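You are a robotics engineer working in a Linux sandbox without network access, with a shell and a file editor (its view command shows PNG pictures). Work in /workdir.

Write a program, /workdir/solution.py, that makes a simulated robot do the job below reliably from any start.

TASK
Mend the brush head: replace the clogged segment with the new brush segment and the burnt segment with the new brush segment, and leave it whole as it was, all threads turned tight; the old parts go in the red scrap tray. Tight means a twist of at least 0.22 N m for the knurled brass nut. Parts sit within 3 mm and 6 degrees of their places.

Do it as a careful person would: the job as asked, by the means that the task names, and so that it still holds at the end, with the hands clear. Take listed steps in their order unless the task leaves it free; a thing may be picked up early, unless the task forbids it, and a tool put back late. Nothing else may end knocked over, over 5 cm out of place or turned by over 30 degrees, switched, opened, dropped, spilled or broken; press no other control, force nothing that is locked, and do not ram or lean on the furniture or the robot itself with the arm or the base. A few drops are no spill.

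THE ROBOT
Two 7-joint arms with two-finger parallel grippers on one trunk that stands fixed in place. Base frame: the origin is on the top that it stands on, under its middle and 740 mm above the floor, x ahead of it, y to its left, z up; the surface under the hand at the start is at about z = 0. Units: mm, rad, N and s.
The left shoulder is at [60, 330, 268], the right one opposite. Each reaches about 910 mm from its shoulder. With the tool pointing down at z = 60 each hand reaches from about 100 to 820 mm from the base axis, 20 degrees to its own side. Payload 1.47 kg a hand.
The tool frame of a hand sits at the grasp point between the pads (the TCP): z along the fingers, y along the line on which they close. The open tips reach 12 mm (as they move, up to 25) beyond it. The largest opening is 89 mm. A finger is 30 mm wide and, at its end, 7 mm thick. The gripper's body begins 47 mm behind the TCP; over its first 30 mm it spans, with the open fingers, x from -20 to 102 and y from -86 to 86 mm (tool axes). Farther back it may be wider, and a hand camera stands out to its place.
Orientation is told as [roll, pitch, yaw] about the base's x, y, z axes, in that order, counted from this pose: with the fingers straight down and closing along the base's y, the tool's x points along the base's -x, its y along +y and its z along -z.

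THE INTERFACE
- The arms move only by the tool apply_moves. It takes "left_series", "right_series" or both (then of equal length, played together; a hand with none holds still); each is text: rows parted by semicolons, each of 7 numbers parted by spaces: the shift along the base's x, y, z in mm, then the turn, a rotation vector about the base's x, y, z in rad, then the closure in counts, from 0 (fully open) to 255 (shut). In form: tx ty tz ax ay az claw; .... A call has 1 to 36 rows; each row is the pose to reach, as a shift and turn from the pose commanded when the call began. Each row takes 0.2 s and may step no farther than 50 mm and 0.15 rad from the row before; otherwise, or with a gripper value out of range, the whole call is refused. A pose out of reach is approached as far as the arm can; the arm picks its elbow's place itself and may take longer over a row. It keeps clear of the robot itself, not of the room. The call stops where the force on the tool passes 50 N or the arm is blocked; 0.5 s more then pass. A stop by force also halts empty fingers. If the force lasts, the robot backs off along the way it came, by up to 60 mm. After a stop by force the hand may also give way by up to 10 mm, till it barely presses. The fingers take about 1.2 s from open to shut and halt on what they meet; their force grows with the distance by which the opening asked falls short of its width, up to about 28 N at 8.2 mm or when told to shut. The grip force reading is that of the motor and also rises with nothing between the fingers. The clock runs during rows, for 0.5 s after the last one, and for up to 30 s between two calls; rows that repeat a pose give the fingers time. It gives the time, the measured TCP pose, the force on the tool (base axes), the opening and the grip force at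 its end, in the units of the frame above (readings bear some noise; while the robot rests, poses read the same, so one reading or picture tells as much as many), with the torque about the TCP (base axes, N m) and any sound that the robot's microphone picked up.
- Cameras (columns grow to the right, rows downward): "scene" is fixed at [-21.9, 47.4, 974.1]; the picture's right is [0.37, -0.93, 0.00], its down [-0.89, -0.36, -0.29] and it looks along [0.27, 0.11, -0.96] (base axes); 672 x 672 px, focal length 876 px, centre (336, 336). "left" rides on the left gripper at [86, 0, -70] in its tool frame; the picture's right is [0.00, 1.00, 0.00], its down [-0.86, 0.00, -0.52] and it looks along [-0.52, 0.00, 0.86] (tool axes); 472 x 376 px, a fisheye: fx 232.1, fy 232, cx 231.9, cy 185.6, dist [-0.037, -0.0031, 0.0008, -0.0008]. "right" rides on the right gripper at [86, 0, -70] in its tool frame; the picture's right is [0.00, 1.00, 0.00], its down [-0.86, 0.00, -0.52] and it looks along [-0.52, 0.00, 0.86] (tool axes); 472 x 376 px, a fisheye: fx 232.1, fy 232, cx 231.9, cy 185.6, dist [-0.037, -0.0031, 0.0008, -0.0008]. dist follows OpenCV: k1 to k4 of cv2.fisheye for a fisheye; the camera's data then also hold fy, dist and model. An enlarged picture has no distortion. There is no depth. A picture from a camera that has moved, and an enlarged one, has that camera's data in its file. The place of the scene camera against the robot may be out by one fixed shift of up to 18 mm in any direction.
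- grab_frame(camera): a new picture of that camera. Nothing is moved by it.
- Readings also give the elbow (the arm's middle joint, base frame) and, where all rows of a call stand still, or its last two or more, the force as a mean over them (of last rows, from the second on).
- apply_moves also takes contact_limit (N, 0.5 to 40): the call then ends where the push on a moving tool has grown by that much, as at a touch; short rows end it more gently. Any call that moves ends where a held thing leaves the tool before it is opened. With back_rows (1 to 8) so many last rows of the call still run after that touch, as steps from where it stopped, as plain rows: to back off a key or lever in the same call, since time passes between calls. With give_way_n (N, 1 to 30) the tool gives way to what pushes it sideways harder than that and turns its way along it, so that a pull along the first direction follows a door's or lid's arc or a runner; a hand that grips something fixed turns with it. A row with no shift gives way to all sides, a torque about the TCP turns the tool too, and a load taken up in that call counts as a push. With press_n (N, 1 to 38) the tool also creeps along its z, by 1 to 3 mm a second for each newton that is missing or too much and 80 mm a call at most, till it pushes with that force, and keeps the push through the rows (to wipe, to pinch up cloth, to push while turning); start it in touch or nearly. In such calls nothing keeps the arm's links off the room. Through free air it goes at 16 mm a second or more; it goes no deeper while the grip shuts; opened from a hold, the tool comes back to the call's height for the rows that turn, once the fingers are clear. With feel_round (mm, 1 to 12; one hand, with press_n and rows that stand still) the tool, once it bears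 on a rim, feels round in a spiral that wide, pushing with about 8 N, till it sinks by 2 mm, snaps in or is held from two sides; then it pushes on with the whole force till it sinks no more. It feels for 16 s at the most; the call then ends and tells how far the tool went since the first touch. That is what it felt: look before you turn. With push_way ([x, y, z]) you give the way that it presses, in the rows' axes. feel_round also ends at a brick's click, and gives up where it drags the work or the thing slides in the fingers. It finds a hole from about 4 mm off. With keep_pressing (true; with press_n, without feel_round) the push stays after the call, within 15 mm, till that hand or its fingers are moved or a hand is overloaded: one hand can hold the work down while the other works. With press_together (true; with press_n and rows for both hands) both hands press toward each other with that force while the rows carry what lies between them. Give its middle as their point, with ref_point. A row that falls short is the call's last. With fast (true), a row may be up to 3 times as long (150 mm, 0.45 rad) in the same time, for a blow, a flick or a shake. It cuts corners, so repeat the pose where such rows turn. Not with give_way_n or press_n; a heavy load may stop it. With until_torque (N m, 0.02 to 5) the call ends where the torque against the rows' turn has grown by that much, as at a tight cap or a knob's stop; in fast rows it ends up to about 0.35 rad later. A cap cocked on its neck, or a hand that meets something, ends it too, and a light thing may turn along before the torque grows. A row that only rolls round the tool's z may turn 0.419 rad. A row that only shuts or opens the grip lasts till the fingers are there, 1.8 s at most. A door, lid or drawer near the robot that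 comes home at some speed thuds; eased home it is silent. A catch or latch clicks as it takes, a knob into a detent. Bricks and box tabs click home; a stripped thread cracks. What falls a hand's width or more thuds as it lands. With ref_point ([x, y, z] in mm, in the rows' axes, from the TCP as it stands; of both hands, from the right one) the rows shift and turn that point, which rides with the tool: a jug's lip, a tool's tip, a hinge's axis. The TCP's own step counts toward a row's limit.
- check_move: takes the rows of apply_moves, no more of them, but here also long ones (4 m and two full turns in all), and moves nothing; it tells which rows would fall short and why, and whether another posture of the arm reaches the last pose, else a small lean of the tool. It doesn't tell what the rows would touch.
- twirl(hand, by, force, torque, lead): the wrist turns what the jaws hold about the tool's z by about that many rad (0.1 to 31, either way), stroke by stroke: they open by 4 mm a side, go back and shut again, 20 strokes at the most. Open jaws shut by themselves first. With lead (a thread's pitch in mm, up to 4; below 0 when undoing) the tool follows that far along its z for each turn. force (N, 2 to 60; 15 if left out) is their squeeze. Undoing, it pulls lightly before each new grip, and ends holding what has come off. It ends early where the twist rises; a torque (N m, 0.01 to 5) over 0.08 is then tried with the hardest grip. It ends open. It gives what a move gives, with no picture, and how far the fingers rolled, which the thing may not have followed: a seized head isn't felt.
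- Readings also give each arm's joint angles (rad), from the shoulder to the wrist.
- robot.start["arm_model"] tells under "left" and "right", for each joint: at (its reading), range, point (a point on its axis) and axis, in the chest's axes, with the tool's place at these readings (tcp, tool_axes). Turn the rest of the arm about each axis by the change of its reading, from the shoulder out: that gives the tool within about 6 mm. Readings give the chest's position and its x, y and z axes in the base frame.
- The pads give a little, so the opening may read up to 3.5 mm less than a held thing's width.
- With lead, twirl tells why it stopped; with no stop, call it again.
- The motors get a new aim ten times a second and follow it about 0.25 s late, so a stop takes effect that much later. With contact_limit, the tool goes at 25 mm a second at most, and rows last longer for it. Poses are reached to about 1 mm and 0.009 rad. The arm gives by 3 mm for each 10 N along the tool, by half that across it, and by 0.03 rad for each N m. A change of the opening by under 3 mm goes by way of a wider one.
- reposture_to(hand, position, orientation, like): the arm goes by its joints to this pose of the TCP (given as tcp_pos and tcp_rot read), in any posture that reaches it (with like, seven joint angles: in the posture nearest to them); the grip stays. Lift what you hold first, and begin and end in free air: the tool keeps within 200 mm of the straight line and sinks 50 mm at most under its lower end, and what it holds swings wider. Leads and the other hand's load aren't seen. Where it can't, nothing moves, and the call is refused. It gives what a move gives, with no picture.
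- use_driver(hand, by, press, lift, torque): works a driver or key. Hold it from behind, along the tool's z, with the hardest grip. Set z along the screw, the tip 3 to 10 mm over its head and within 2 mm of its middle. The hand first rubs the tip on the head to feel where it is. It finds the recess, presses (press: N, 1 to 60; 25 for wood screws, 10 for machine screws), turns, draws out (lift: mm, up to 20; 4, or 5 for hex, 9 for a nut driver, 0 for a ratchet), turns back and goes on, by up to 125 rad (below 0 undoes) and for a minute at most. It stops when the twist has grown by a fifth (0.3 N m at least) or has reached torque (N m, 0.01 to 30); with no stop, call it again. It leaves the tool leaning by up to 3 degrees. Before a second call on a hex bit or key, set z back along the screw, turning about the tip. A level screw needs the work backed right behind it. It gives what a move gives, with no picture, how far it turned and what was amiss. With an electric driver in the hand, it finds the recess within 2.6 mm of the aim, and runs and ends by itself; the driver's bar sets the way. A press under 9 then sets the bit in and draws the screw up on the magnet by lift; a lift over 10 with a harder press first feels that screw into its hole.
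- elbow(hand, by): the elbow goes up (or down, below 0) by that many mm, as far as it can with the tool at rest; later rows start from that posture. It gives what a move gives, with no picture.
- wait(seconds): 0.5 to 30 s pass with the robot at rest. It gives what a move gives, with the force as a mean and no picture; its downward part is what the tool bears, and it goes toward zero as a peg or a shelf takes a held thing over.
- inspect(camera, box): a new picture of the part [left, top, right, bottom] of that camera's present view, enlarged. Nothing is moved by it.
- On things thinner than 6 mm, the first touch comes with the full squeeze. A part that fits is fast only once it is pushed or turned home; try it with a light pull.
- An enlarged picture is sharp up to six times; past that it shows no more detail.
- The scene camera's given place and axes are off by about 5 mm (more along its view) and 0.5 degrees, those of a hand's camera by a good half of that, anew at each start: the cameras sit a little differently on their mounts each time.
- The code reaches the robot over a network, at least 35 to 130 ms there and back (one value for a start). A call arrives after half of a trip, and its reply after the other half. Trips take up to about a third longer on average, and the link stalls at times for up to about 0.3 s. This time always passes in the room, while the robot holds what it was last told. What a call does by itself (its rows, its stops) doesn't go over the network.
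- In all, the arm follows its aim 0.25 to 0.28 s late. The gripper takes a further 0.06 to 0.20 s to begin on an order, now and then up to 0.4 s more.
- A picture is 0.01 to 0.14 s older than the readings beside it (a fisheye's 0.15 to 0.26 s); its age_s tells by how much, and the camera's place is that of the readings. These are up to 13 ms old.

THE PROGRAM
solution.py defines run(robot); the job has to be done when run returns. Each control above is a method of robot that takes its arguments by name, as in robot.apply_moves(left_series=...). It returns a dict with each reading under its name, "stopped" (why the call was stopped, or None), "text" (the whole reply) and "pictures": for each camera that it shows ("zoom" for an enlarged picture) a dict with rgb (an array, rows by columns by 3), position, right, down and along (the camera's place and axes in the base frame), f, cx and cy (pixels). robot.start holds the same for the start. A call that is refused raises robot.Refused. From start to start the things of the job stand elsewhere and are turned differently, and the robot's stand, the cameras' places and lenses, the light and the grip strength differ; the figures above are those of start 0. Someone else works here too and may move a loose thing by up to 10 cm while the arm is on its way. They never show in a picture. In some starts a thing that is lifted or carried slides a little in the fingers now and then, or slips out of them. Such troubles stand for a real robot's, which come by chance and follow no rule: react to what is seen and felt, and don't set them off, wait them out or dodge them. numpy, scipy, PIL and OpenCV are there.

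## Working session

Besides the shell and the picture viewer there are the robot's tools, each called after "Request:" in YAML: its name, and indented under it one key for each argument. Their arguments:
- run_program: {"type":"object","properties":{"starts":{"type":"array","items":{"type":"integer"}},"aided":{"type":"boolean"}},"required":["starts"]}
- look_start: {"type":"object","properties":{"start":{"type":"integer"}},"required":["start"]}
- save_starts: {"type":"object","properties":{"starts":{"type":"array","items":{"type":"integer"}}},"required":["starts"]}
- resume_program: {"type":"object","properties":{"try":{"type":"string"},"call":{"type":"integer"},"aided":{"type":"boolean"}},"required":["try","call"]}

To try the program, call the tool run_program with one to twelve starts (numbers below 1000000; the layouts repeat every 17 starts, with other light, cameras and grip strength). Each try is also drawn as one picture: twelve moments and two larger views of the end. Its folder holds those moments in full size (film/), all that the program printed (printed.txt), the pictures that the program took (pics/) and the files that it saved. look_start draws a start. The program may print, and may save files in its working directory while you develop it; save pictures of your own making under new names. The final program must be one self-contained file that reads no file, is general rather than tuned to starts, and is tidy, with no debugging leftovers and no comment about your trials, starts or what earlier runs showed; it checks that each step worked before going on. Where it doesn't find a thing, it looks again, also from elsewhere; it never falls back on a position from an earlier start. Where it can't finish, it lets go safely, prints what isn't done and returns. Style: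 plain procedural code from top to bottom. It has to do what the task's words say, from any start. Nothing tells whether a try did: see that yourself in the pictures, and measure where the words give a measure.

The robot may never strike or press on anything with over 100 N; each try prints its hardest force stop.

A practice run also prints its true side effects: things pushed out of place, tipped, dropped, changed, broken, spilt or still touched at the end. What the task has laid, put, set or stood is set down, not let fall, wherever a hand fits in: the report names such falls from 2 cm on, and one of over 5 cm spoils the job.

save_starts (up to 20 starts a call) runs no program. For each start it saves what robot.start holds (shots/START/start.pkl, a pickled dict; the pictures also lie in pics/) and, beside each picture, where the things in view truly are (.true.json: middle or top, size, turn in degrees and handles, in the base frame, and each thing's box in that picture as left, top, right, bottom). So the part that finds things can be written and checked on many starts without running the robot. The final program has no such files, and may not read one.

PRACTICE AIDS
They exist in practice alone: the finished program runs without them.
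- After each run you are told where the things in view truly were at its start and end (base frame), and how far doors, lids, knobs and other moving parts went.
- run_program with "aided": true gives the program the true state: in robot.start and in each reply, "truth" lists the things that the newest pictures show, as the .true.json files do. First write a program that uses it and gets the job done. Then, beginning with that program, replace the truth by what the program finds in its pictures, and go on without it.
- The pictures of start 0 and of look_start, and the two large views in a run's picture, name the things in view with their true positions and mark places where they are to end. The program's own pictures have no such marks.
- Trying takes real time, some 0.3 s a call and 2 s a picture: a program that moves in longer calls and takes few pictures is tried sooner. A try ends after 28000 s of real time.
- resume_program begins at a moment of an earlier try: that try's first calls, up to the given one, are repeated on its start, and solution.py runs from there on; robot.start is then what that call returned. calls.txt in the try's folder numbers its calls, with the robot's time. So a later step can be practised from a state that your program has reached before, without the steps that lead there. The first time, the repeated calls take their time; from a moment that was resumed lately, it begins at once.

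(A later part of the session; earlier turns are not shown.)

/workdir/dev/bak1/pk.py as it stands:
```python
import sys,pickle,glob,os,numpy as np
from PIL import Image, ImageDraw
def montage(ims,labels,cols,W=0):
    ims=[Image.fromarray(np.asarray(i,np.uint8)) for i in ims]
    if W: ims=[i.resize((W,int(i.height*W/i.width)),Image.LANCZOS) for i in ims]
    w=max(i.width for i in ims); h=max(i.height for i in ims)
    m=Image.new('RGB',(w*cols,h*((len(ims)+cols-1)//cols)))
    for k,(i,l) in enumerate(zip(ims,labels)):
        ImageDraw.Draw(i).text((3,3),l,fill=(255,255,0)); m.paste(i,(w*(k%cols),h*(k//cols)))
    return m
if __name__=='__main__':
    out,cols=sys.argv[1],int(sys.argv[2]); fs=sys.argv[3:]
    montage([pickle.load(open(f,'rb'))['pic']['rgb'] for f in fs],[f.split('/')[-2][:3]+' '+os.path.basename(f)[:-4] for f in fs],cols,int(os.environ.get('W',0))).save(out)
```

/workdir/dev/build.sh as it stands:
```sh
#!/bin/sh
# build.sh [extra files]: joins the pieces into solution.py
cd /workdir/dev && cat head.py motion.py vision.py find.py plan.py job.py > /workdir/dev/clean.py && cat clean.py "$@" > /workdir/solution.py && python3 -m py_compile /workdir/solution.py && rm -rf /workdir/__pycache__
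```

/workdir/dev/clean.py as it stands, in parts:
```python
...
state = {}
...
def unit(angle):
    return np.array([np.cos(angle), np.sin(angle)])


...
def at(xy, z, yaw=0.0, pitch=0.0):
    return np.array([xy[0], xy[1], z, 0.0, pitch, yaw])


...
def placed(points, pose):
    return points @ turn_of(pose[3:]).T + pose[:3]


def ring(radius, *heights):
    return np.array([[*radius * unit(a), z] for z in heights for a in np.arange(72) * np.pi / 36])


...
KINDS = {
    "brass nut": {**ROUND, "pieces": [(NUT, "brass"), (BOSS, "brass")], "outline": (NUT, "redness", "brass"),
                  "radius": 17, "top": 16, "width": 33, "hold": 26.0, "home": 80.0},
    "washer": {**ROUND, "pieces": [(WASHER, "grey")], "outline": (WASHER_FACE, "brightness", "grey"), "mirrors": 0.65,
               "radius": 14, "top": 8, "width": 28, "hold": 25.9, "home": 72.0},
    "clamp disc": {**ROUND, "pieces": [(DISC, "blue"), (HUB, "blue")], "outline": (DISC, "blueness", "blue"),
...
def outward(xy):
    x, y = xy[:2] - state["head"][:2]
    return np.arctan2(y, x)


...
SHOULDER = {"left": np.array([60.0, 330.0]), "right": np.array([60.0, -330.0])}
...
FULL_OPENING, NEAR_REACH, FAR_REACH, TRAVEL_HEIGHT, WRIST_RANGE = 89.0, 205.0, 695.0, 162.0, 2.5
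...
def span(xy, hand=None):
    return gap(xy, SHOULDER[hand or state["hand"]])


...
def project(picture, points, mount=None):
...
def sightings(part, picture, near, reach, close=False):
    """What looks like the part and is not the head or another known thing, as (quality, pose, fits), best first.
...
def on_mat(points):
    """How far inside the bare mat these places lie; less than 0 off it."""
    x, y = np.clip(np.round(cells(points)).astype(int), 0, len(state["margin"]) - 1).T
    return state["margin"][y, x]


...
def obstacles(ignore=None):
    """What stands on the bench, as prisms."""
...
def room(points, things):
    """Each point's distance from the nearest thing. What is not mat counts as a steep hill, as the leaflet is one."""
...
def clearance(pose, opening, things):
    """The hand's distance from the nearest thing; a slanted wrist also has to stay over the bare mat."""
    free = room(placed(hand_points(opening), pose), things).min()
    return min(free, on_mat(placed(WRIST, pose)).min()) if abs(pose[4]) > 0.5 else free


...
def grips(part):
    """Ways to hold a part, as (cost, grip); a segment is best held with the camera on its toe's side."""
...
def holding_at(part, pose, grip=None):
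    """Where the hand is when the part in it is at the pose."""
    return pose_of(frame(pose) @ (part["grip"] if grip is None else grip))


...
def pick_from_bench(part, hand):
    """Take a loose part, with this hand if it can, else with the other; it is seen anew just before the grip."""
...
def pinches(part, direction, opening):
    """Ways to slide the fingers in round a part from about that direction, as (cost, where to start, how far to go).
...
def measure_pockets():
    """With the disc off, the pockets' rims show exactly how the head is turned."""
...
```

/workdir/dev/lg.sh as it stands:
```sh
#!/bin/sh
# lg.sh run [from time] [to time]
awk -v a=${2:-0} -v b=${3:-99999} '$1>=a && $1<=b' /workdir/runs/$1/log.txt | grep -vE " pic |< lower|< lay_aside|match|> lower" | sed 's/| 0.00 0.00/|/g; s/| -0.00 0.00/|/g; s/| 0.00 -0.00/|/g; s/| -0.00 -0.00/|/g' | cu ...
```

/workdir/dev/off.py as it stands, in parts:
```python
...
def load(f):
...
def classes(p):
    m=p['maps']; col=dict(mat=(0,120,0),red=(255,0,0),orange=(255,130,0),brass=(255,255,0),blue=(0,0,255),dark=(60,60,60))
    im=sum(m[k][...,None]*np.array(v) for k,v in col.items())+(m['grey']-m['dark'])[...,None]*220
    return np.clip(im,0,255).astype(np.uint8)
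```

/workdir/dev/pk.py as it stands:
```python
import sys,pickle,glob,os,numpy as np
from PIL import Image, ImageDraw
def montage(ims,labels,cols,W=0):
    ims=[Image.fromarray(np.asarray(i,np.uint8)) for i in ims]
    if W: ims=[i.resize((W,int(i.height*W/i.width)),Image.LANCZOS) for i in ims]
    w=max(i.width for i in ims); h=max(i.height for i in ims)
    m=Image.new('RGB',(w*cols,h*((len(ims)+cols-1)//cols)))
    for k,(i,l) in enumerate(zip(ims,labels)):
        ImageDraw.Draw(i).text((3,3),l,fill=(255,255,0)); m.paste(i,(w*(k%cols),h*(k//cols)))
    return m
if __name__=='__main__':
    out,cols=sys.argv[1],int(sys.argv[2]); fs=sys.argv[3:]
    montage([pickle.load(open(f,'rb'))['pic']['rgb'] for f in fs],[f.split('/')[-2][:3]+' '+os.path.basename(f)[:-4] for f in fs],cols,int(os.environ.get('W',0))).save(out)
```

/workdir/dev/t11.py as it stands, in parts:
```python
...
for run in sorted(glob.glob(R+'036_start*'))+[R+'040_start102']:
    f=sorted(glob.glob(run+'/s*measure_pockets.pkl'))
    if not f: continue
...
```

View /workdir/pics/a.png

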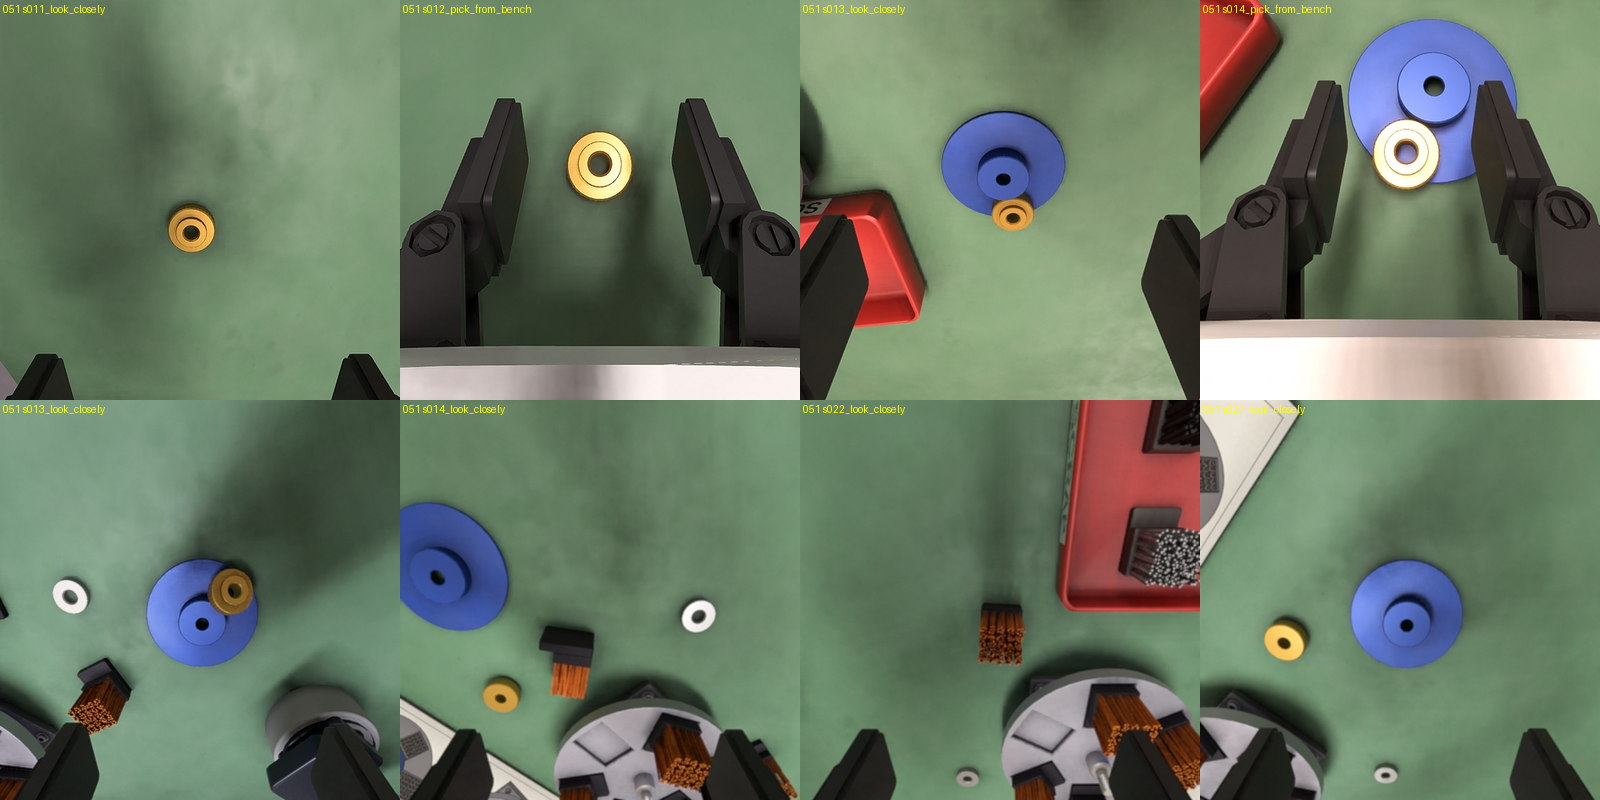

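```bash
cd /workdir/dev; grep -E "FORCED|slipped" ../runs/051_start6015/log.txt | head; W=150 ./lg.sh 051_start6015 700 1420 | grep -vE "fit_edges|check_move" | awk '{k=$2$3$4$5$6; c[k]++; if(c[k]<=4) print}' | head -70
```

```text
  201  FORCED DROP clamp disc [293.2 238.5 148.9 | -0.00 0.00 4.71] r 30.30
  241  FORCED DROP clamp disc [297.1 224.0 162.1 | -0.00 0.00 2.09] r 41.08
  400   ! go_to_best Dropped the good segment slipped out of the fingers
  400  ! lay_aside Dropped the good segment slipped out of the fingers
  400 ! seat_segment Dropped the good segment slipped out of the fingers
  665   FORCED DROP brass nut [190.5 90.4 162.0 | -0.00 0.00 -2.58] r 175.79
  712  go_to_best 96 -> [189.1 182.3 29.0 | 0.79] wrist 2.6 span 528
  716  locate brass nut True [200.6 189.6 16.0 | 3.14 0.00 0.00] 
  719  feel 29.54 5.00 8 -> True z 76.30 F [-0.2, -0.6, 1.3] op 39.60
  719  > search brass nut
  726   go_to_best 24 -> [101.7 90.5 170.0 | 0.79] wrist 2.5 span 423
  726   locate brass nut False [200.6 189.6 16.0 | 3.14 0.00 0.00] 
  736   go_to_best 24 -> [250.1 239.1 260.0 | 3.93] wrist -0.5 span 600
  742   go_to_best 24 -> [200.6 189.6 380.0 | -0.78] wrist 1.1 span 538
  745   go_to_best 24 -> [129.3 185.2 170.0 | 0.00] wrist 1.7 span 520
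  745   locate brass nut True [203.6 186.0 16.0 | 3.14 0.00 0.00] 
  745  < search True
  749  go_to_best 96 -> [195.8 178.2 29.0 | 0.79] wrist 2.6 span 526
  753  locate brass nut True [200.2 190.0 16.0 | 3.14 0.00 0.00] 
  756  feel 29.54 5.00 8 -> True z 76.10 F [-0.1, -0.4, 0.2] op 40.10
  756  > search brass nut
  763   go_to_best 24 -> [101.4 90.9 170.0 | 0.79] wrist 2.5 span 423
  763   locate brass nut False [200.2 190.0 16.0 | 3.14 0.00 0.00] 
  773   go_to_best 24 -> [249.7 239.6 260.0 | 3.93] wrist -0.5 span 600
  779   go_to_best 24 -> [200.2 190.0 380.0 | -0.78] wrist 1.1 span 539
  782   go_to_best 24 -> [129.2 185.1 170.0 | 0.00] wrist 1.7 span 520
  782   locate brass nut True [203.0 186.0 16.0 | 3.14 0.00 0.00] 
  782  < search True
  786  go_to_best 96 -> [195.2 178.3 29.0 | 0.79] wrist 2.6 span 526
  790  locate brass nut True [200.5 189.4 16.0 | 3.14 0.00 0.00] 
  793  feel 29.54 5.00 8 -> True z 76.20 F [0.0, -1.0, 0.6] op 40.40
  793  > search brass nut
  800   go_to_best 24 -> [101.4 90.5 170.0 | 0.78] wrist 2.5 span 423
  800   locate brass nut False [200.5 189.4 16.0 | 3.14 0.00 0.00] 
  810   go_to_best 24 -> [250.0 238.9 260.0 | 3.93] wrist -0.5 span 600
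  816   go_to_best 24 -> [200.5 189.4 380.0 | -0.79] wrist 1.0 span 538
  819   go_to_best 24 -> [129.6 185.4 170.0 | -0.00] wrist 1.7 span 520
  819   locate brass nut True [202.5 187.0 16.0 | 3.14 0.00 0.00] 
  819  < search True
  823  go_to_best 96 -> [194.7 179.2 29.0 | 0.79] wrist 2.6 span 527
  827  locate brass nut True [200.4 189.5 16.0 | 3.14 0.00 0.00] 
  830  feel 29.54 5.00 8 -> True z 76.10 F [1.7, -0.2, -0.3] op 40.70
  830  > search brass nut
  837   go_to_best 24 -> [101.4 90.6 170.0 | 0.79] wrist 2.5 span 423
  837   locate brass nut False [200.4 189.5 16.0 | 3.14 0.00 0.00] 
  847   go_to_best 24 -> [249.9 239.0 260.0 | 3.93] wrist -0.5 span 600
  853   go_to_best 24 -> [200.4 189.5 380.0 | -0.78] wrist 1.0 span 538
  856   go_to_best 24 -> [129.0 185.1 170.0 | 0.00] wrist 1.7 span 520
  856   locate brass nut True [203.3 186.3 16.0 | 3.14 0.00 0.00] 
  856  < search True
  860  go_to_best 96 -> [195.5 178.5 29.0 | 0.79] wrist 2.6 span 526
  864  locate brass nut True [200.1 189.8 16.0 | 3.14 0.00 0.00] 
  874   go_to_best 24 -> [100.9 91.0 170.0 | 0.78] wrist 2.5 span 423
  874   locate brass nut False [200.1 189.8 16.0 | 3.14 0.00 0.00] 
  884   go_to_best 24 -> [249.6 239.4 260.0 | 3.93] wrist -0.5 span 600
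  890   go_to_best 24 -> [200.1 189.8 380.0 | -0.78] wrist 1.0 span 538
  893   go_to_best 24 -> [128.7 185.4 170.0 | 0.00] wrist 1.7 span 520
  893   locate brass nut True [203.2 186.0 16.0 | 3.14 0.00 0.00] 
  897  go_to_best 96 -> [195.5 178.2 29.0 | 0.79] wrist 2.6 span 526
  901  locate brass nut True [200.3 189.3 16.0 | 3.14 0.00 0.00] 
  911   go_to_best 24 -> [101.5 90.2 170.0 | 0.79] wrist 2.5 span 422
  911   locate brass nut False [200.3 189.3 16.0 | 3.14 0.00 0.00] 
  921   go_to_best 24 -> [249.7 238.9 260.0 | 3.93] wrist -0.5 span 600
  927   go_to_best 24 -> [200.3 189.3 380.0 | -0.78] wrist 1.1 span 538
  930   go_to_best 24 -> [128.5 185.3 170.0 | 0.00] wrist 1.7 span 520
  930   locate brass nut True [203.0 186.1 16.0 | 3.14 0.00 0.00] 
  934  go_to_best 96 -> [195.2 178.3 29.0 | 0.79] wrist 2.6 span 526
  938  locate brass nut True [200.4 189.5 16.0 | 3.14 0.00 0.00] 
  948   go_to_best 24 -> [101.3 90.6 170.0 | 0.78] wrist 2.5 span 423
  948   locate brass nut False [200.4 189.5 16.0 | 3.14 0.00 0.00] 
  958   go_to_best 24 -> [249.9 239.0 260.0 | 3.93] wrist -0.5 span 600
  964   go_to_best 24 -> [200.4 189.5 380.0 | -0.79] wrist 1.0 span 538
  967   go_to_best 24 -> [129.0 185.2 170.0 | -0.00] wrist 1.7 span 520
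  967   locate brass nut True [203.5 185.9 16.0 | 3.14 0.00 0.00] 
  971  go_to_best 96 -> [195.7 178.1 29.0 | 0.79] wrist 2.6 span 526
  975  locate brass nut True [199.9 189.8 16.0 | 3.14 0.00 0.00] 
```

```bash
cd /workdir/dev; grep -E "FORCED|slipped" ../runs/051_start6016/log.txt | head; W=150 ./lg.sh 051_start6016 780 1420 | grep -vE "fit_edges|check_move" | awk '{k=$2$3$4$5$6; c[k]++; if(c[k]<=3) print}' | head -60;  echo; W=150 ./lg.sh 051_start6017 540 1420 | grep -vE "fit_edges|check_move" | tail -32
```

```text
  201  ! go_to_best Dropped the clamp disc slipped out of the fingers
  201 ! lay_aside Dropped the clamp disc slipped out of the fingers
  287   FORCED DROP clogged segment [161.0 17.6 162.0 | 0.00 0.00 -2.62] r 254.24
  361  FORCED DROP good segment [192.8 23.8 162.0 | 0.00 -0.00 -3.22] r 237.08
  727  ! centre_over_stud Dropped the brass nut slipped out of the fingers
  727 ! start_nut Dropped the brass nut slipped out of the fingers
  783   go_to_best 24 -> [269.0 57.0 170.0 | -1.57] wrist 0.5 span 440
  783   locate brass nut True [269.3 55.5 16.0 | 3.14 0.00 0.00] 
  783  < search True
  787  go_to_best 96 -> [269.3 42.5 29.0 | 0.00 0.95 -1.57] wrist 0.5 span 427
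  791  locate brass nut False [269.3 55.5 16.0 | 3.14 0.00 0.00] 
  791  > search brass nut
  799   go_to_best 24 -> [269.3 55.5 170.0 | -1.57] wrist 0.5 span 439
  799   locate brass nut True [269.2 55.5 16.0 | 3.14 0.00 0.00] 
  799  < search True
  803  go_to_best 96 -> [269.2 42.5 29.0 | 0.00 0.95 -1.57] wrist 0.5 span 427
  806  locate brass nut False [269.2 55.5 16.0 | 3.14 0.00 0.00] 
  806  > search brass nut
  814   go_to_best 24 -> [269.2 55.5 170.0 | -1.57] wrist 0.5 span 439
  814   locate brass nut True [269.3 55.3 16.0 | 3.14 0.00 0.00] 
  814  < search True
  818  go_to_best 96 -> [269.3 42.3 29.0 | 0.00 0.95 -1.57] wrist 0.5 span 427
  822  locate brass nut False [269.3 55.3 16.0 | 3.14 0.00 0.00] 
  822  > search brass nut
  830   go_to_best 24 -> [269.3 55.3 170.0 | -1.57] wrist 0.5 span 438
  830   locate brass nut True [269.4 55.5 16.0 | 3.14 0.00 0.00] 
  834  go_to_best 96 -> [269.4 42.5 29.0 | 0.00 0.95 -1.57] wrist 0.5 span 427
  838  locate brass nut False [269.4 55.5 16.0 | 3.14 0.00 0.00] 
  846   go_to_best 24 -> [269.4 55.5 170.0 | -1.57] wrist 0.5 span 439
  846   locate brass nut True [269.5 55.3 16.0 | 3.14 0.00 0.00] 
  850  go_to_best 96 -> [269.5 42.3 29.0 | 0.00 0.95 -1.57] wrist 0.5 span 427
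  853  locate brass nut False [269.5 55.3 16.0 | 3.14 0.00 0.00] 
  862   go_to_best 24 -> [269.5 55.3 170.0 | -1.57] wrist 0.5 span 439
  862   locate brass nut True [269.2 55.3 16.0 | 3.14 0.00 0.00] 
  866  go_to_best 96 -> [269.2 42.3 29.0 | 0.00 0.95 -1.57] wrist 0.5 span 427
  869  locate brass nut False [269.2 55.3 16.0 | 3.14 0.00 0.00] 
  869  > take_turn right
  884   go_to_best 24 -> [269.2 55.3 170.0 | 2.80] wrist -1.4 span 438
  884   locate brass nut True [268.4 56.4 16.0 | 3.14 0.00 0.00] 
  891  go_to_best 96 -> [268.4 43.4 29.0 | 0.00 0.95 -1.57] wrist 0.5 span 428
  895  locate brass nut False [268.4 56.4 16.0 | 3.14 0.00 0.00] 
  895  > take_turn right
  911   go_to_best 24 -> [268.4 56.4 170.0 | 2.80] wrist -1.4 span 439
  911   locate brass nut True [268.3 56.6 16.0 | 3.14 0.00 0.00] 
  918  go_to_best 96 -> [268.3 43.6 29.0 | 0.00 0.95 -1.57] wrist 0.5 span 428
  922  locate brass nut False [268.3 56.6 16.0 | 3.14 0.00 0.00] 
  922  > take_turn right
  938   go_to_best 24 -> [268.3 56.6 170.0 | 2.80] wrist -1.4 span 439
  938   locate brass nut True [268.4 56.6 16.0 | 3.14 0.00 0.00] 
  945  go_to_best 96 -> [268.4 43.6 29.0 | 0.00 0.95 -1.57] wrist 0.5 span 428
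  949  locate brass nut False [268.4 56.6 16.0 | 3.14 0.00 0.00] 
  949 ! pick_from_bench HemmedIn the brass nut could not be found and picked up
  949 > clear_way brass nut
  960  > pick_from_head washer
  967   go_to_best 80 -> [265.0 249.6 97.9 | 3.14] wrist -1.2 span 615
  972   feel 98.40 5.00 8 -> False z 97.80 F [-0.9, 0.2, -0.5] op 37.70
  973   close_on washer True op 27.10 [265.0 249.3 97.8 | 3.14] wrist -1.23
  973  > lay_aside washer right
  980   go_to_best 96 -> [337.0 129.6 25.9 | 2.62] wrist -1.6 span 537
  987    feel 0.90 4.00 41 -> True z 25.80 F [0.0, -0.1, -0.5] op 27.10
  991    let_go washer bench [337.0 129.6 0.0 | -0.52]
  991  > pick_from_head clamp disc
  998   go_to_best 80 -> [265.0 249.6 83.8 | -2.75] wrist -0.8 span 615
 1003   feel 84.30 5.00 8 -> False z 84.10 F [-0.1, 0.2, 0.1] op 52.50
 1010   close_on clamp disc True op 40.00 [265.1 249.9 84.2 | -2.75] wrist -0.84
 1010  > lay_aside clamp disc right

  541  > centre_over_stud brass nut 89.00 2.50
  543   FORCED DROP brass nut [413.3 284.7 148.0 | 3.93] r 155.71
  543   REPLY apply_moves {} stopped= None | heard: thud
  544  ! centre_over_stud Dropped dev drop
  544 ! start_nut Dropped dev drop
  544 > go_after brass nut
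  547  > look_on_head brass nut
  568   find_on_head brass nut None ()
  568 > pick_from_bench brass nut left
  568  > search brass nut
  572   go_to_best 24 -> [413.1 285.0 170.0 | 0.55] wrist -2.5 span 356
  572   locate brass nut False [413.1 285.0 0.0 | 0.00] 
  582   go_to_best 24 -> [472.6 321.8 260.0 | 3.70] wrist 0.6 span 413
  588   go_to_best 24 -> [376.4 344.6 380.0 | 5.26] wrist 2.1 span 317
  598   go_to_best 24 -> [449.8 225.4 380.0 | 8.41] wrist -0.8 span 404
  606   go_to_best 24 -> [456.6 346.0 170.0 | 4.48] wrist 1.3 span 397
  606   locate brass nut True [468.8 191.6 17.0 | 1.57 0.00 2.88] 
  606  < search True
  606  go_to_best 11 -> None 
  606  > take_turn right
  613  go_to_best 11 -> None 
  613  > take_turn left
  619  go_to_best 11 -> None 
  619 ! pick_from_bench HemmedIn the brass nut could not be found and picked up
  619 > clear_way brass nut
  619  > pull_clear brass nut
  619   go_to_best 2 -> None 
  619   > take_turn right
  624   go_to_best 2 -> None 
  624  < pull_clear False
  624 < clear_way False
  624 > stand_back
```

```bash
cd /workdir/dev; ./build.sh debug.py drops.py; cat > t12.py <<'E'
exec(open('/workdir/dev/off.py').read())
ims,labs=[],[]
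fs=[]
for run in ('051_start6019','051_start6020','051_start6016','051_start6015'):
    c=[f for f in sorted(glob.glob(R+run+'/s*pick_from_bench.pkl')) if abs(pickle.load(open(f,'rb'))['pose'][4])>0.5]
    print(run,[f[-30:] for f in c][:3],len(c)); fs+=c[-1:]
for f in fs:
    d=pickle.load(open(f,'rb')); state.update(d['state']); p=load(f)
    part=next(q for q in state['parts'] if q['name']=='brass nut'); part.update(KINDS['brass nut'])
    pix=project(p,placed(ring(13.5,4),part['pose'])[::9]).astype(int)
    print(f[-45:],state['gains'],[tuple(int(v) for v in p['rgb'][y,x]) for x,y in pix])
    print([(round(q,2),pose) for q,pose,_ in sightings(part,p,part['pose'],70,True)])
    ims+=[p['rgb'],classes(p)]; labs+=[f[-40:],'']
montage(ims,labs,4,400).save('/workdir/pics/a.png')
E
python3 t12.py
```

```text
051_start6019 ['t6019/s012_pick_from_bench.pkl', 't6019/s014_pick_from_bench.pkl', 't6019/s016_pick_from_bench.pkl'] 20
051_start6020 ['t6020/s014_pick_from_bench.pkl', 't6020/s016_pick_from_bench.pkl', 't6020/s018_pick_from_bench.pkl'] 10
051_start6016 ['t6016/s017_pick_from_bench.pkl', 't6016/s035_pick_from_bench.pkl', 't6016/s037_pick_from_bench.pkl'] 21
051_start6015 ['t6015/s092_pick_from_bench.pkl', 't6015/s094_pick_from_bench.pkl', 't6015/s096_pick_from_bench.pkl'] 10
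r/runs/051_start6019/s063_pick_from_bench.pkl {'left': array([0.96, 1.  , 1.03])} [(255, 255, 195), (255, 255, 205), (255, 255, 198), (254, 237, 140), (255, 203, 99), (255, 206, 102), (255, 215, 111), (255, 251, 162)]
[]
r/runs/051_start6020/s032_pick_from_bench.pkl {'left': array([0.92, 1.  , 1.05])} [(255, 247, 217), (255, 247, 222), (255, 247, 228), (255, 248, 224), (254, 246, 213), (255, 247, 207), (254, 246, 219), (255, 247, 231)]
[]
r/runs/051_start6016/s077_pick_from_bench.pkl {'right': array([0.93, 1.  , 1.02])} [(255, 253, 179), (255, 248, 164), (255, 255, 206), (255, 255, 234), (255, 255, 236), (255, 255, 236), (255, 254, 228), (255, 255, 207)]
[]
r/runs/051_start6015/s110_pick_from_bench.pkl {'right': array([0.94, 1.  , 1.11])} [(212, 207, 176), (211, 205, 169), (212, 206, 177), (212, 206, 179), (213, 207, 176), (212, 206, 175), (211, 206, 184), (212, 207, 185)]
[]
```

View /workdir/pics/a.png

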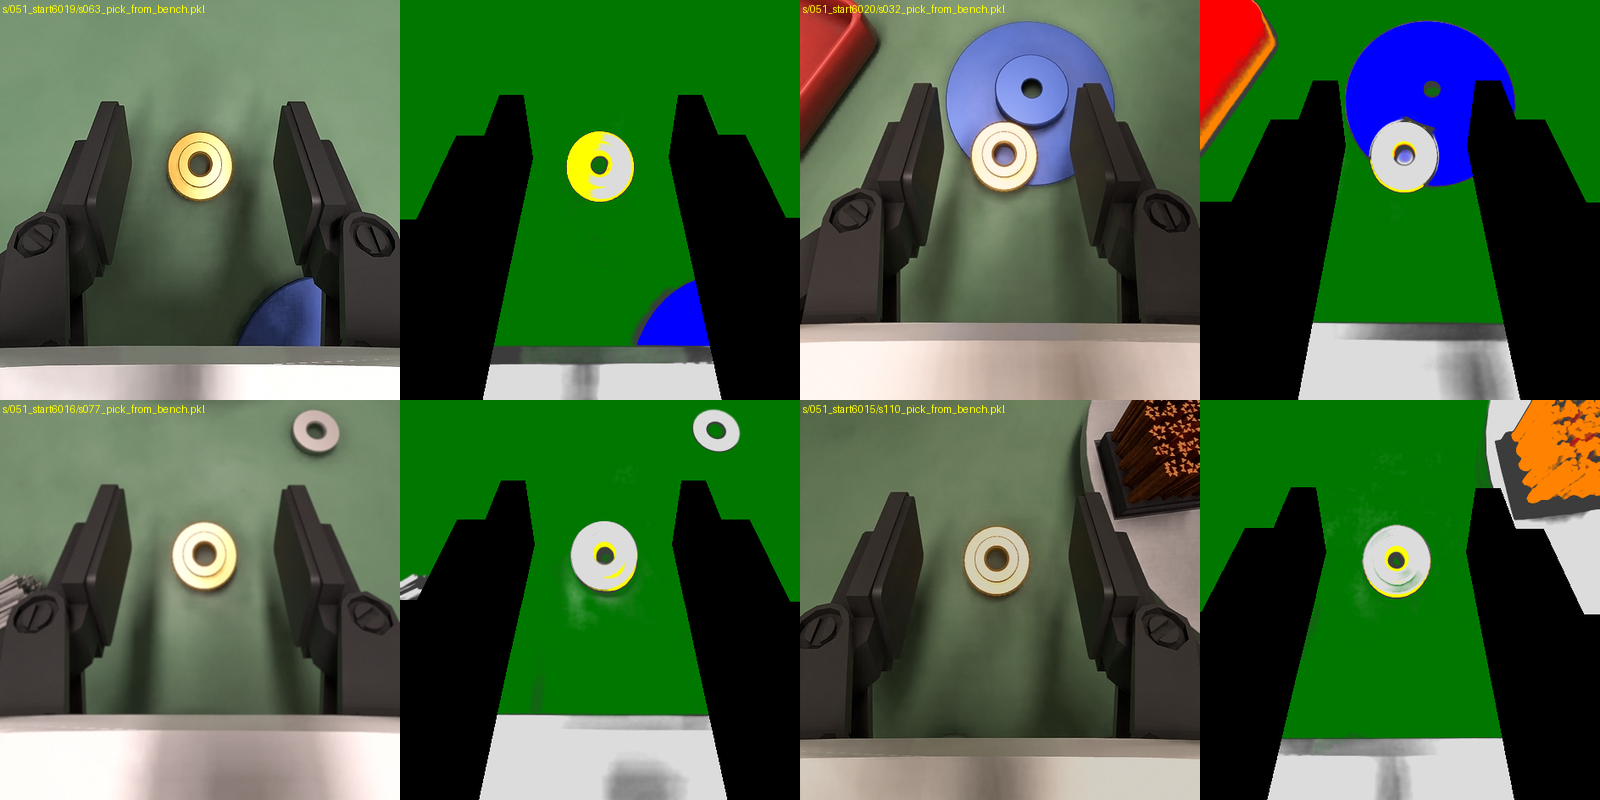

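```bash
cd /workdir/dev; grep -E "REPLY" ../runs/051_start6021/log.txt | cut -c1-700; cat > t13.py <<'E'
exec(open('/workdir/dev/off.py').read())
import matplotlib; 
E
python3 -c "import matplotlib"
```

```text
  283  REPLY apply_moves {} stopped= stopped in row 1 (right hand): the arm was blocked (forearm on something outside); the commanded pose is now the measured one | the right forearm leant on something, up to 151 N / hardest press of base, trunk or arm so far: 150 N / stops so far: 1
  File "<string>", line 1, in <module>
    import matplotlib
ModuleNotFoundError: No module named 'matplotlib'
```

View /workdir/runs/051_start6021/film.png

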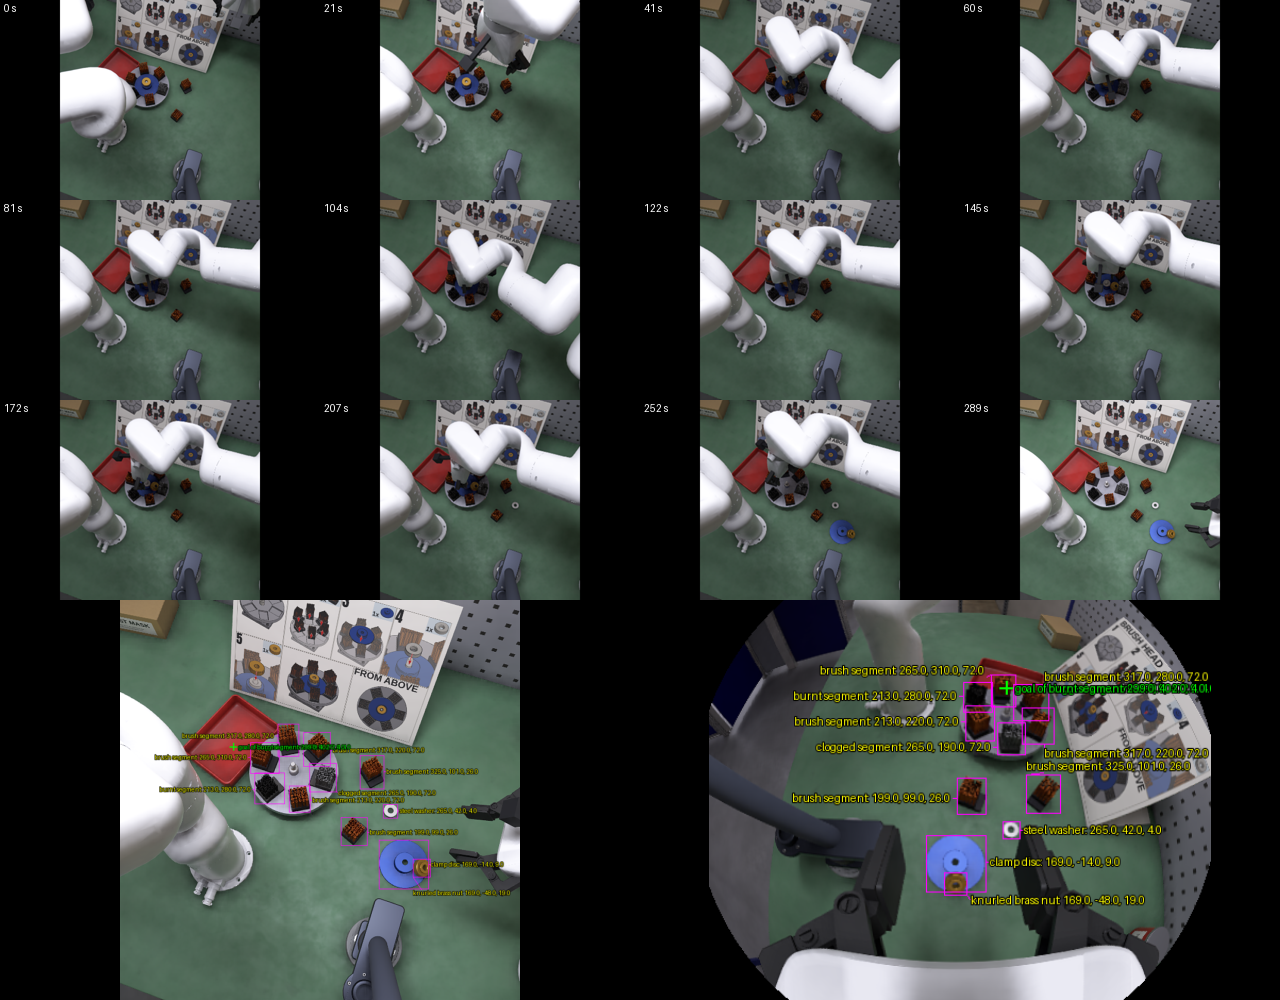

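```bash
cd /workdir/runs/051_start6021; tail -14 calls.txt | cut -c1-260; ls film | tail -5; tail -14 log.txt | cut -c1-330; cd ..; grep -l "leant" */log.txt | tr '\n' ' '; grep -h "leant" */log.txt | sed 's/.*stopped=//' | cut -c1-220
```

```text
129 263.8 s inspect
130 264.1 s check_move
131 264.1 s check_move
132 264.1 s check_move
133 264.2 s check_move
134 268.0 s apply_moves
135 275.7 s apply_moves
136 276.7 s apply_moves
137 280.8 s apply_moves
138 282.6 s apply_moves
139 284.8 s apply_moves
140 286.2 s apply_moves
141 286.2 s check_move
142 288.8 s apply_moves
07_145s.png
08_172s.png
09_207s.png
10_252s.png
11_289s.png
  264   go_to_best 24 -> [168.8 -14.0 170.0 | 0.00 0.00 2.27] wrist -2.1 span 334
  264   pic 13 look_closely
  264   fit_edges redness [168.4 -48.4 4.7 | 0.00 0.00 0.00] -> [168.2 -47.7 4.7 | 0.00 0.00 0.00] agree 0.74 
  264   sightings match ((0.79, [168.2 -47.7 4.7 | 0.00 0.00 0.00]))
  264   fit_edges redness [168.2 -47.7 20.7 | 3.14 0.00 0.00] -> [167.1 -47.7 20.7 | 3.14 0.00 0.00] agree 0.58 
  264   locate brass nut True [167.1 -47.7 20.7 | 3.14 0.00 0.00] 
  264  < search True
  264  check_move: right hand would fall short: row 6.., 14 (row 6: joint 4 at its end (1 is at the shoulder); short by 3.0 mm and 0.105 rad; no clea
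  264  check_move: right hand would fall short: row 21.., 28 (row 21: the arm would meet the robot's body; short by 14.0 mm and 0.0 rad; no clear pos
  264  check_move: right hand would fall short: row 6.., 14 (row 6: joint 4 at its end (1 is at the shoulder); short by 8.0 mm and 0.279 rad; another
  281  go_to_best 96 -> [167.1 -60.7 33.7 | 0.00 0.95 -1.57] wrist 0.4 span 290
  283  REPLY apply_moves {} stopped= stopped in row 1 (right hand): the arm was blocked (forearm on something outside); the commanded pose is now the measured one | the right forearm leant on something, up to 151 N / hardest press of base, trunk or arm so far: 150 N / stops so far: 1
  285 ! pick_from_bench Trouble the right hand was stopped on its way: stopped in row 1 (right hand): the arm was blocked (forearm on something outside); the commanded pose is now the measured one
  285 > stand_back
047_start6009/log.txt 051_start6021/log.txt  stopped in row 1 (left hand): the arm was blocked (hand on something outside); the commanded pose is now the measured one | the left wrist leant on something, up to 51 N / hardest press of base, trunk or arm so far: 51 
 stopped in row 1 (right hand): the arm was blocked (forearm on something outside); the commanded pose is now the measured one | the right forearm leant on something, up to 151 N / hardest press of base, trunk or arm so 
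```

```bash
cd /workdir/dev; cat exp8.py expa.py; cat > expb.py <<'E'
def run(robot):
    r = robot.start
    print({k: v for k, v in r.items() if k not in ('pictures', 'text', 'arm_model', 'truth')})
    print(r.get('arm_model'))
    from PIL import Image
    Image.fromarray(robot.grab_frame(camera='scene')['pictures']['scene']['rgb']).save('scene.png')
    Image.fromarray(robot.grab_frame(camera='left')['pictures']['left']['rgb']).save('left.png')
E
./build.sh expb.py
```

```text
def mend(to_do):
    P = restore(RES); state['held'] = None; state.setdefault('way_out', [])
    for q in state['parts']: q.setdefault('spoilt', [])
    part = next(q for q in state['parts'] if q['name'] == NAME and q['fallen']); part['known'] = False
    deliver(part, put_by)
RES, NAME = '036_start6009/s022', 'good segment'
```

Request:
resume_program:
  try: "051_start6021"
  call: 137

```text
start 6021: the program ran to its end; ended at 281 s after 2 calls; force stops 0; side effects: none; picture: runs/052_start6021/film.png
truly, at the start (base frame, mm): brush segment middle [199.0, 99.0, 26.0], turned 158.0 degrees; brush segment middle [317.0, 220.0, 72.0], turned -30.0 degrees; brush segment middle [317.0, 280.0, 72.0], turned 30.0 degrees; brush segment middle [265.0, 310.0, 72.0], turned 90.0 degrees; brush segment middle [325.0, 101.0, 26.0], turned 48.0 degrees; brush segment middle [213.0, 220.0, 72.0], turned -150.0 degrees; clamp disc middle [265.0, 250.0, 63.0], turned -90.0 degrees; steel washer middle [265.0, 250.0, 76.0], turned -90.0 degrees; knurled brass nut middle [265.0, 250.0, 88.0], turned -90.0 degrees; clogged segment middle [265.0, 190.0, 72.0], turned -90.0 degrees; burnt segment middle [213.0, 280.0, 72.0], turned 150.0 degrees; red scrap tray top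 [299.0, 402.0, 4.0], turned 161.0 degrees; scrap tray middle [299.0, 402.0, 18.0], turned 161.0 degrees; leaflet middle [514.0, 250.0, 133.0], turned -90.0 degrees; dust mask box middle [535.0, 730.0, 35.0], turned -84.0 degrees; thread paste tin middle [535.0, -220.0, 35.0], turned -95.0 degrees
truly, at the end (base frame, mm): brush segment middle [199.0, 99.0, 26.0], turned 158.0 degrees; brush segment middle [317.0, 220.0, 72.0], turned -30.0 degrees; brush segment middle [317.0, 280.0, 72.0], turned 30.0 degrees; brush segment middle [265.0, 310.0, 72.0], turned 90.0 degrees; brush segment middle [325.0, 101.0, 26.0], turned 48.0 degrees; brush segment middle [213.0, 220.0, 72.0], turned -150.0 degrees; clamp disc middle [169.0, -14.0, 9.0], turned -90.0 degrees; steel washer middle [265.0, 42.0, 4.0], turned -121.0 degrees; knurled brass nut middle [169.0, -48.0, 19.0], turned -35.0 degrees; clogged segment middle [265.0, 190.0, 72.0], turned -90.0 degrees; burnt segment middle [213.0, 280.0, 72.0], turned 150.0 degrees; red scrap tray top [299.0, 402.0, 4.0], turned 161.0 degrees; thread paste tin middle [535.0, -220.0, 35.0], turned -95.0 degrees
{'stopped': None, 'time': 280.8, 'left_tcp_pos': [-359.3, 493.4, 399.9], 'left_tcp_rot': [0.002, -0.003, -0.376], 'left_ft_force': [-0.1, 0.7, -0.6], 'left_wrist_torque': [0.05, 0.03, 0.01], 'left_opening': 88.6, 'left_grasp_force': 0.2, 'left_joint angles': [-2.594, -0.065, -0.169, 1.618, -0.01, 1.59, 0.005], 'left_elbow': [27.1, 339.7, 563.0], 'right_tcp_pos': [168.0, -60.4, 162.2], 'right_tcp_rot': [0.0, 0.948, -1.574], 'right_ft_force': [-0.1, -0.1, 0.4], 'right_wrist_torque': [-0.01, 0.04, -0.02], 'right_opening': 88.3, 'right_grasp_force': 0.1, 'right_joint angles': [1.253, -0.515, -1.18, 3.157, -1.73, -0.475,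 0.304], 'right_elbow': [65.6, -465.6, 532.9], "right joints allow a turn about the tool's z of": [0.175, -5.061], 'chest position': [0.1, 0.1, 268.0], 'chest axes': [[1.0, 0.0, 0.0], [0.0, 1.0, 0.0], [0.0, 0.0, 1.0]]}
{'left': {'at': [-1.01229, -0.4119, 0.39322, 2.18812, 0.15795, 1.33989, 2.45585], 'range': [[-3.05433, 3.05433], [-2.02458, 2.05949], [-3.05433, 3.05433], [-0.05236, 3.15905], [-3.05433, 3.05433], [-1.65806, 3.10669], [-3.05433, 3.05433]], 'point': [[60.0, 330.0, 0.0], [60.0, 330.0, 0.0], [-2.2, 230.5, 268.5], [38.4, 257.5, 287.9], [317.8, 470.3, 284.1], [317.8, 470.3, 284.1], [376.6, 518.4, 187.1]], 'axis': [[0.0, 0.0, -1.0], [-0.848, 0.5299, 0.0], [0.2122, 0.3395, -0.9164], [-0.5973, 0.7872, 0.1534], [-0.7535, -0.6163, 0.2289], [-0.633, 0.7741, 0.0003], [0.0001, -0.0003, 1.0]], 'slides': [False, False, False, False, False, False, False], 'tcp': [376.6, 518.4, 37.3], 'tool_axes': [[-1.0, 0.0003, 0.0001], [0.0003, 1.0, 0.0003], [-0.0001, 0.0003, -1.0]]}, 'right': {'at': [0.61505, 0.21241, 0.12846, 1.46067, -0.02723, 1.47009, -2.39773], 'range': [[-3.05433, 3.05433], [-2.02458, 2.05949], [-3.05433, 3.05433], [-0.05236, 3.15905], [-3.05433, 3.05433], [-1.65806, 3.10669], [-3.05433, 3.05433]], 'point': [[60.0, -330.0, 0.0], [60.0, -330.0, 0.0], [110.4, -294.4, 286.5], [148.1, -259.5, 275.5], [406.1, -25.1, 318.2], [406.1, -25.1, 318.2], [462.1, 26.3, 221.2]], 'axis': [[0.0, 0.0, 1.0], [-0.5771, 0.8167, 0.0], [0.1721, 0.1216, 0.9775], [-0.6746, 0.7377, 0.027], [0.7324, 0.6735, -0.1004], [-0.6769, 0.7361, -0.0001], [0.0001, 0.0, -1.0]], 'slides': [False, False, False, False, False, False, False], 'tcp': [462.1, 26.3, 71.4], 'tool_axes': [[-1.0, 0.0004, -0.0001], [0.0004, 1.0, 0.0], [0.0001, 0.0, -1.0]]}}
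```

View /workdir/runs/052_start6021/left.png

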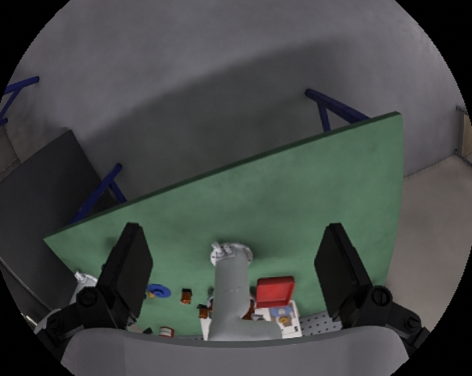

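View /workdir/runs/052_start6021/scene.png

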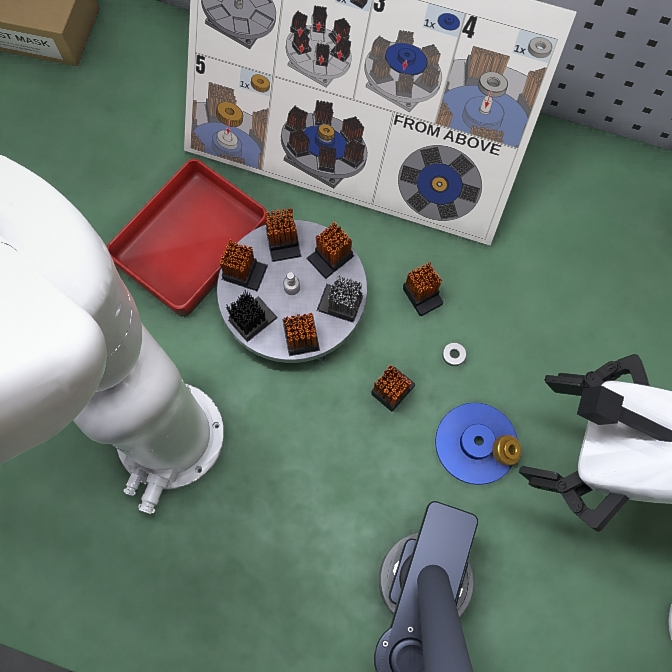

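```bash
cd /workdir/dev; cat > t13.py <<'E'
exec(open('/workdir/dev/off.py').read())
import os
exec(open(os.environ['X']).read()) if 'X' in os.environ else None
from multiprocessing import Pool
NAME=os.environ.get('NAME','brass nut'); FL=os.environ.get('FL','0')
def one(run):
    f=sorted(glob.glob(R+run+'/s*measure_pockets.pkl'))[0]; d=pickle.load(open(f,'rb')); state.update(d['state'])
    for q in state['parts']: q.update(KINDS[q['name']])
    part=next(q for q in state['parts'] if q['name']==NAME); part.update(place='bench',fallen=True,spoilt=[])
    S=1.3; im=np.zeros((520,520,3),np.uint8); c=state['head'][:2]
    px=lambda p:tuple(int(v) for v in (260-(p[1]-c[1])*S,260-(p[0]-c[0])*S))
    ys,xs=np.mgrid[:520,:520]; im[:]=np.where(on_mat(np.c_[c[0]-(ys.ravel()-260)/S,c[1]-(xs.ravel()-260)/S]).reshape(520,520,1)>0,[20,50,20],[90,90,90])
    things=obstacles(part)
    for m,s,t in things:
        if len(s)==1: cv2.circle(im,px(m),int(s[0]*S),(200,200,200),1)
        else: cv2.polylines(im,[np.array([px(p) for p in placed(np.array([[s[0],s[1],0],[s[0],-s[1],0],[-s[0],-s[1],0],[-s[0],s[1],0]]),m)])],True,(200,200,200))
    n=[0,0,0]
    for r in (78,90,100,110,122,140):
        for a in np.arange(24)*np.pi/12:
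            xy=c+r*unit(a)
            if room(np.r_[xy,0][None],things[2:])[0]<part['radius']*0.8: continue
            part['pose']=at(xy,0) if FL=='0' else np.r_[xy,16,np.pi,0,0]
            least=part['width']+7
            ok=lambda pose:any(NEAR_REACH<span(pose,h)<FAR_REACH for h in SHOULDER)
            best=max([clearance(p,least,things) for p in (holding_at(part,part['pose'],g) for _,g in grips(part)) if ok(p)]+[-99])
            k=0
            if best<0.5:
                direction=outward(xy)
                k=1 if any(ok(s) and clearance(s,50,things)>-3 for _,s,_ in pinches(part,direction,50)) else 2
            n[k]+=1; cv2.circle(im,px(xy),5,[(0,255,0),(255,255,0),(255,0,0)][k],-1)
    return im,run[-8:]+str(n)
runs=sys.argv[1:]
with Pool(4) as P: res=P.map(one,runs)
print([l for _,l in res])
montage([r[0] for r in res],[r[1] for r in res],3).save('/workdir/pics/a.png')
E
nproc; time python3 t13.py 051_start6013 051_start6017 051_start6015 051_start6022 051_start6024 050_start119
```

```text
2
['tart6013[63, 4, 21]', 'tart6017[73, 6, 15]', 'tart6015[59, 5, 27]', 'tart6022[67, 6, 17]', 'tart6024[74, 7, 14]', 'start119[41, 2, 34]']
real	0m30.284s
user	0m57.409s
sys	0m0.242s
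```

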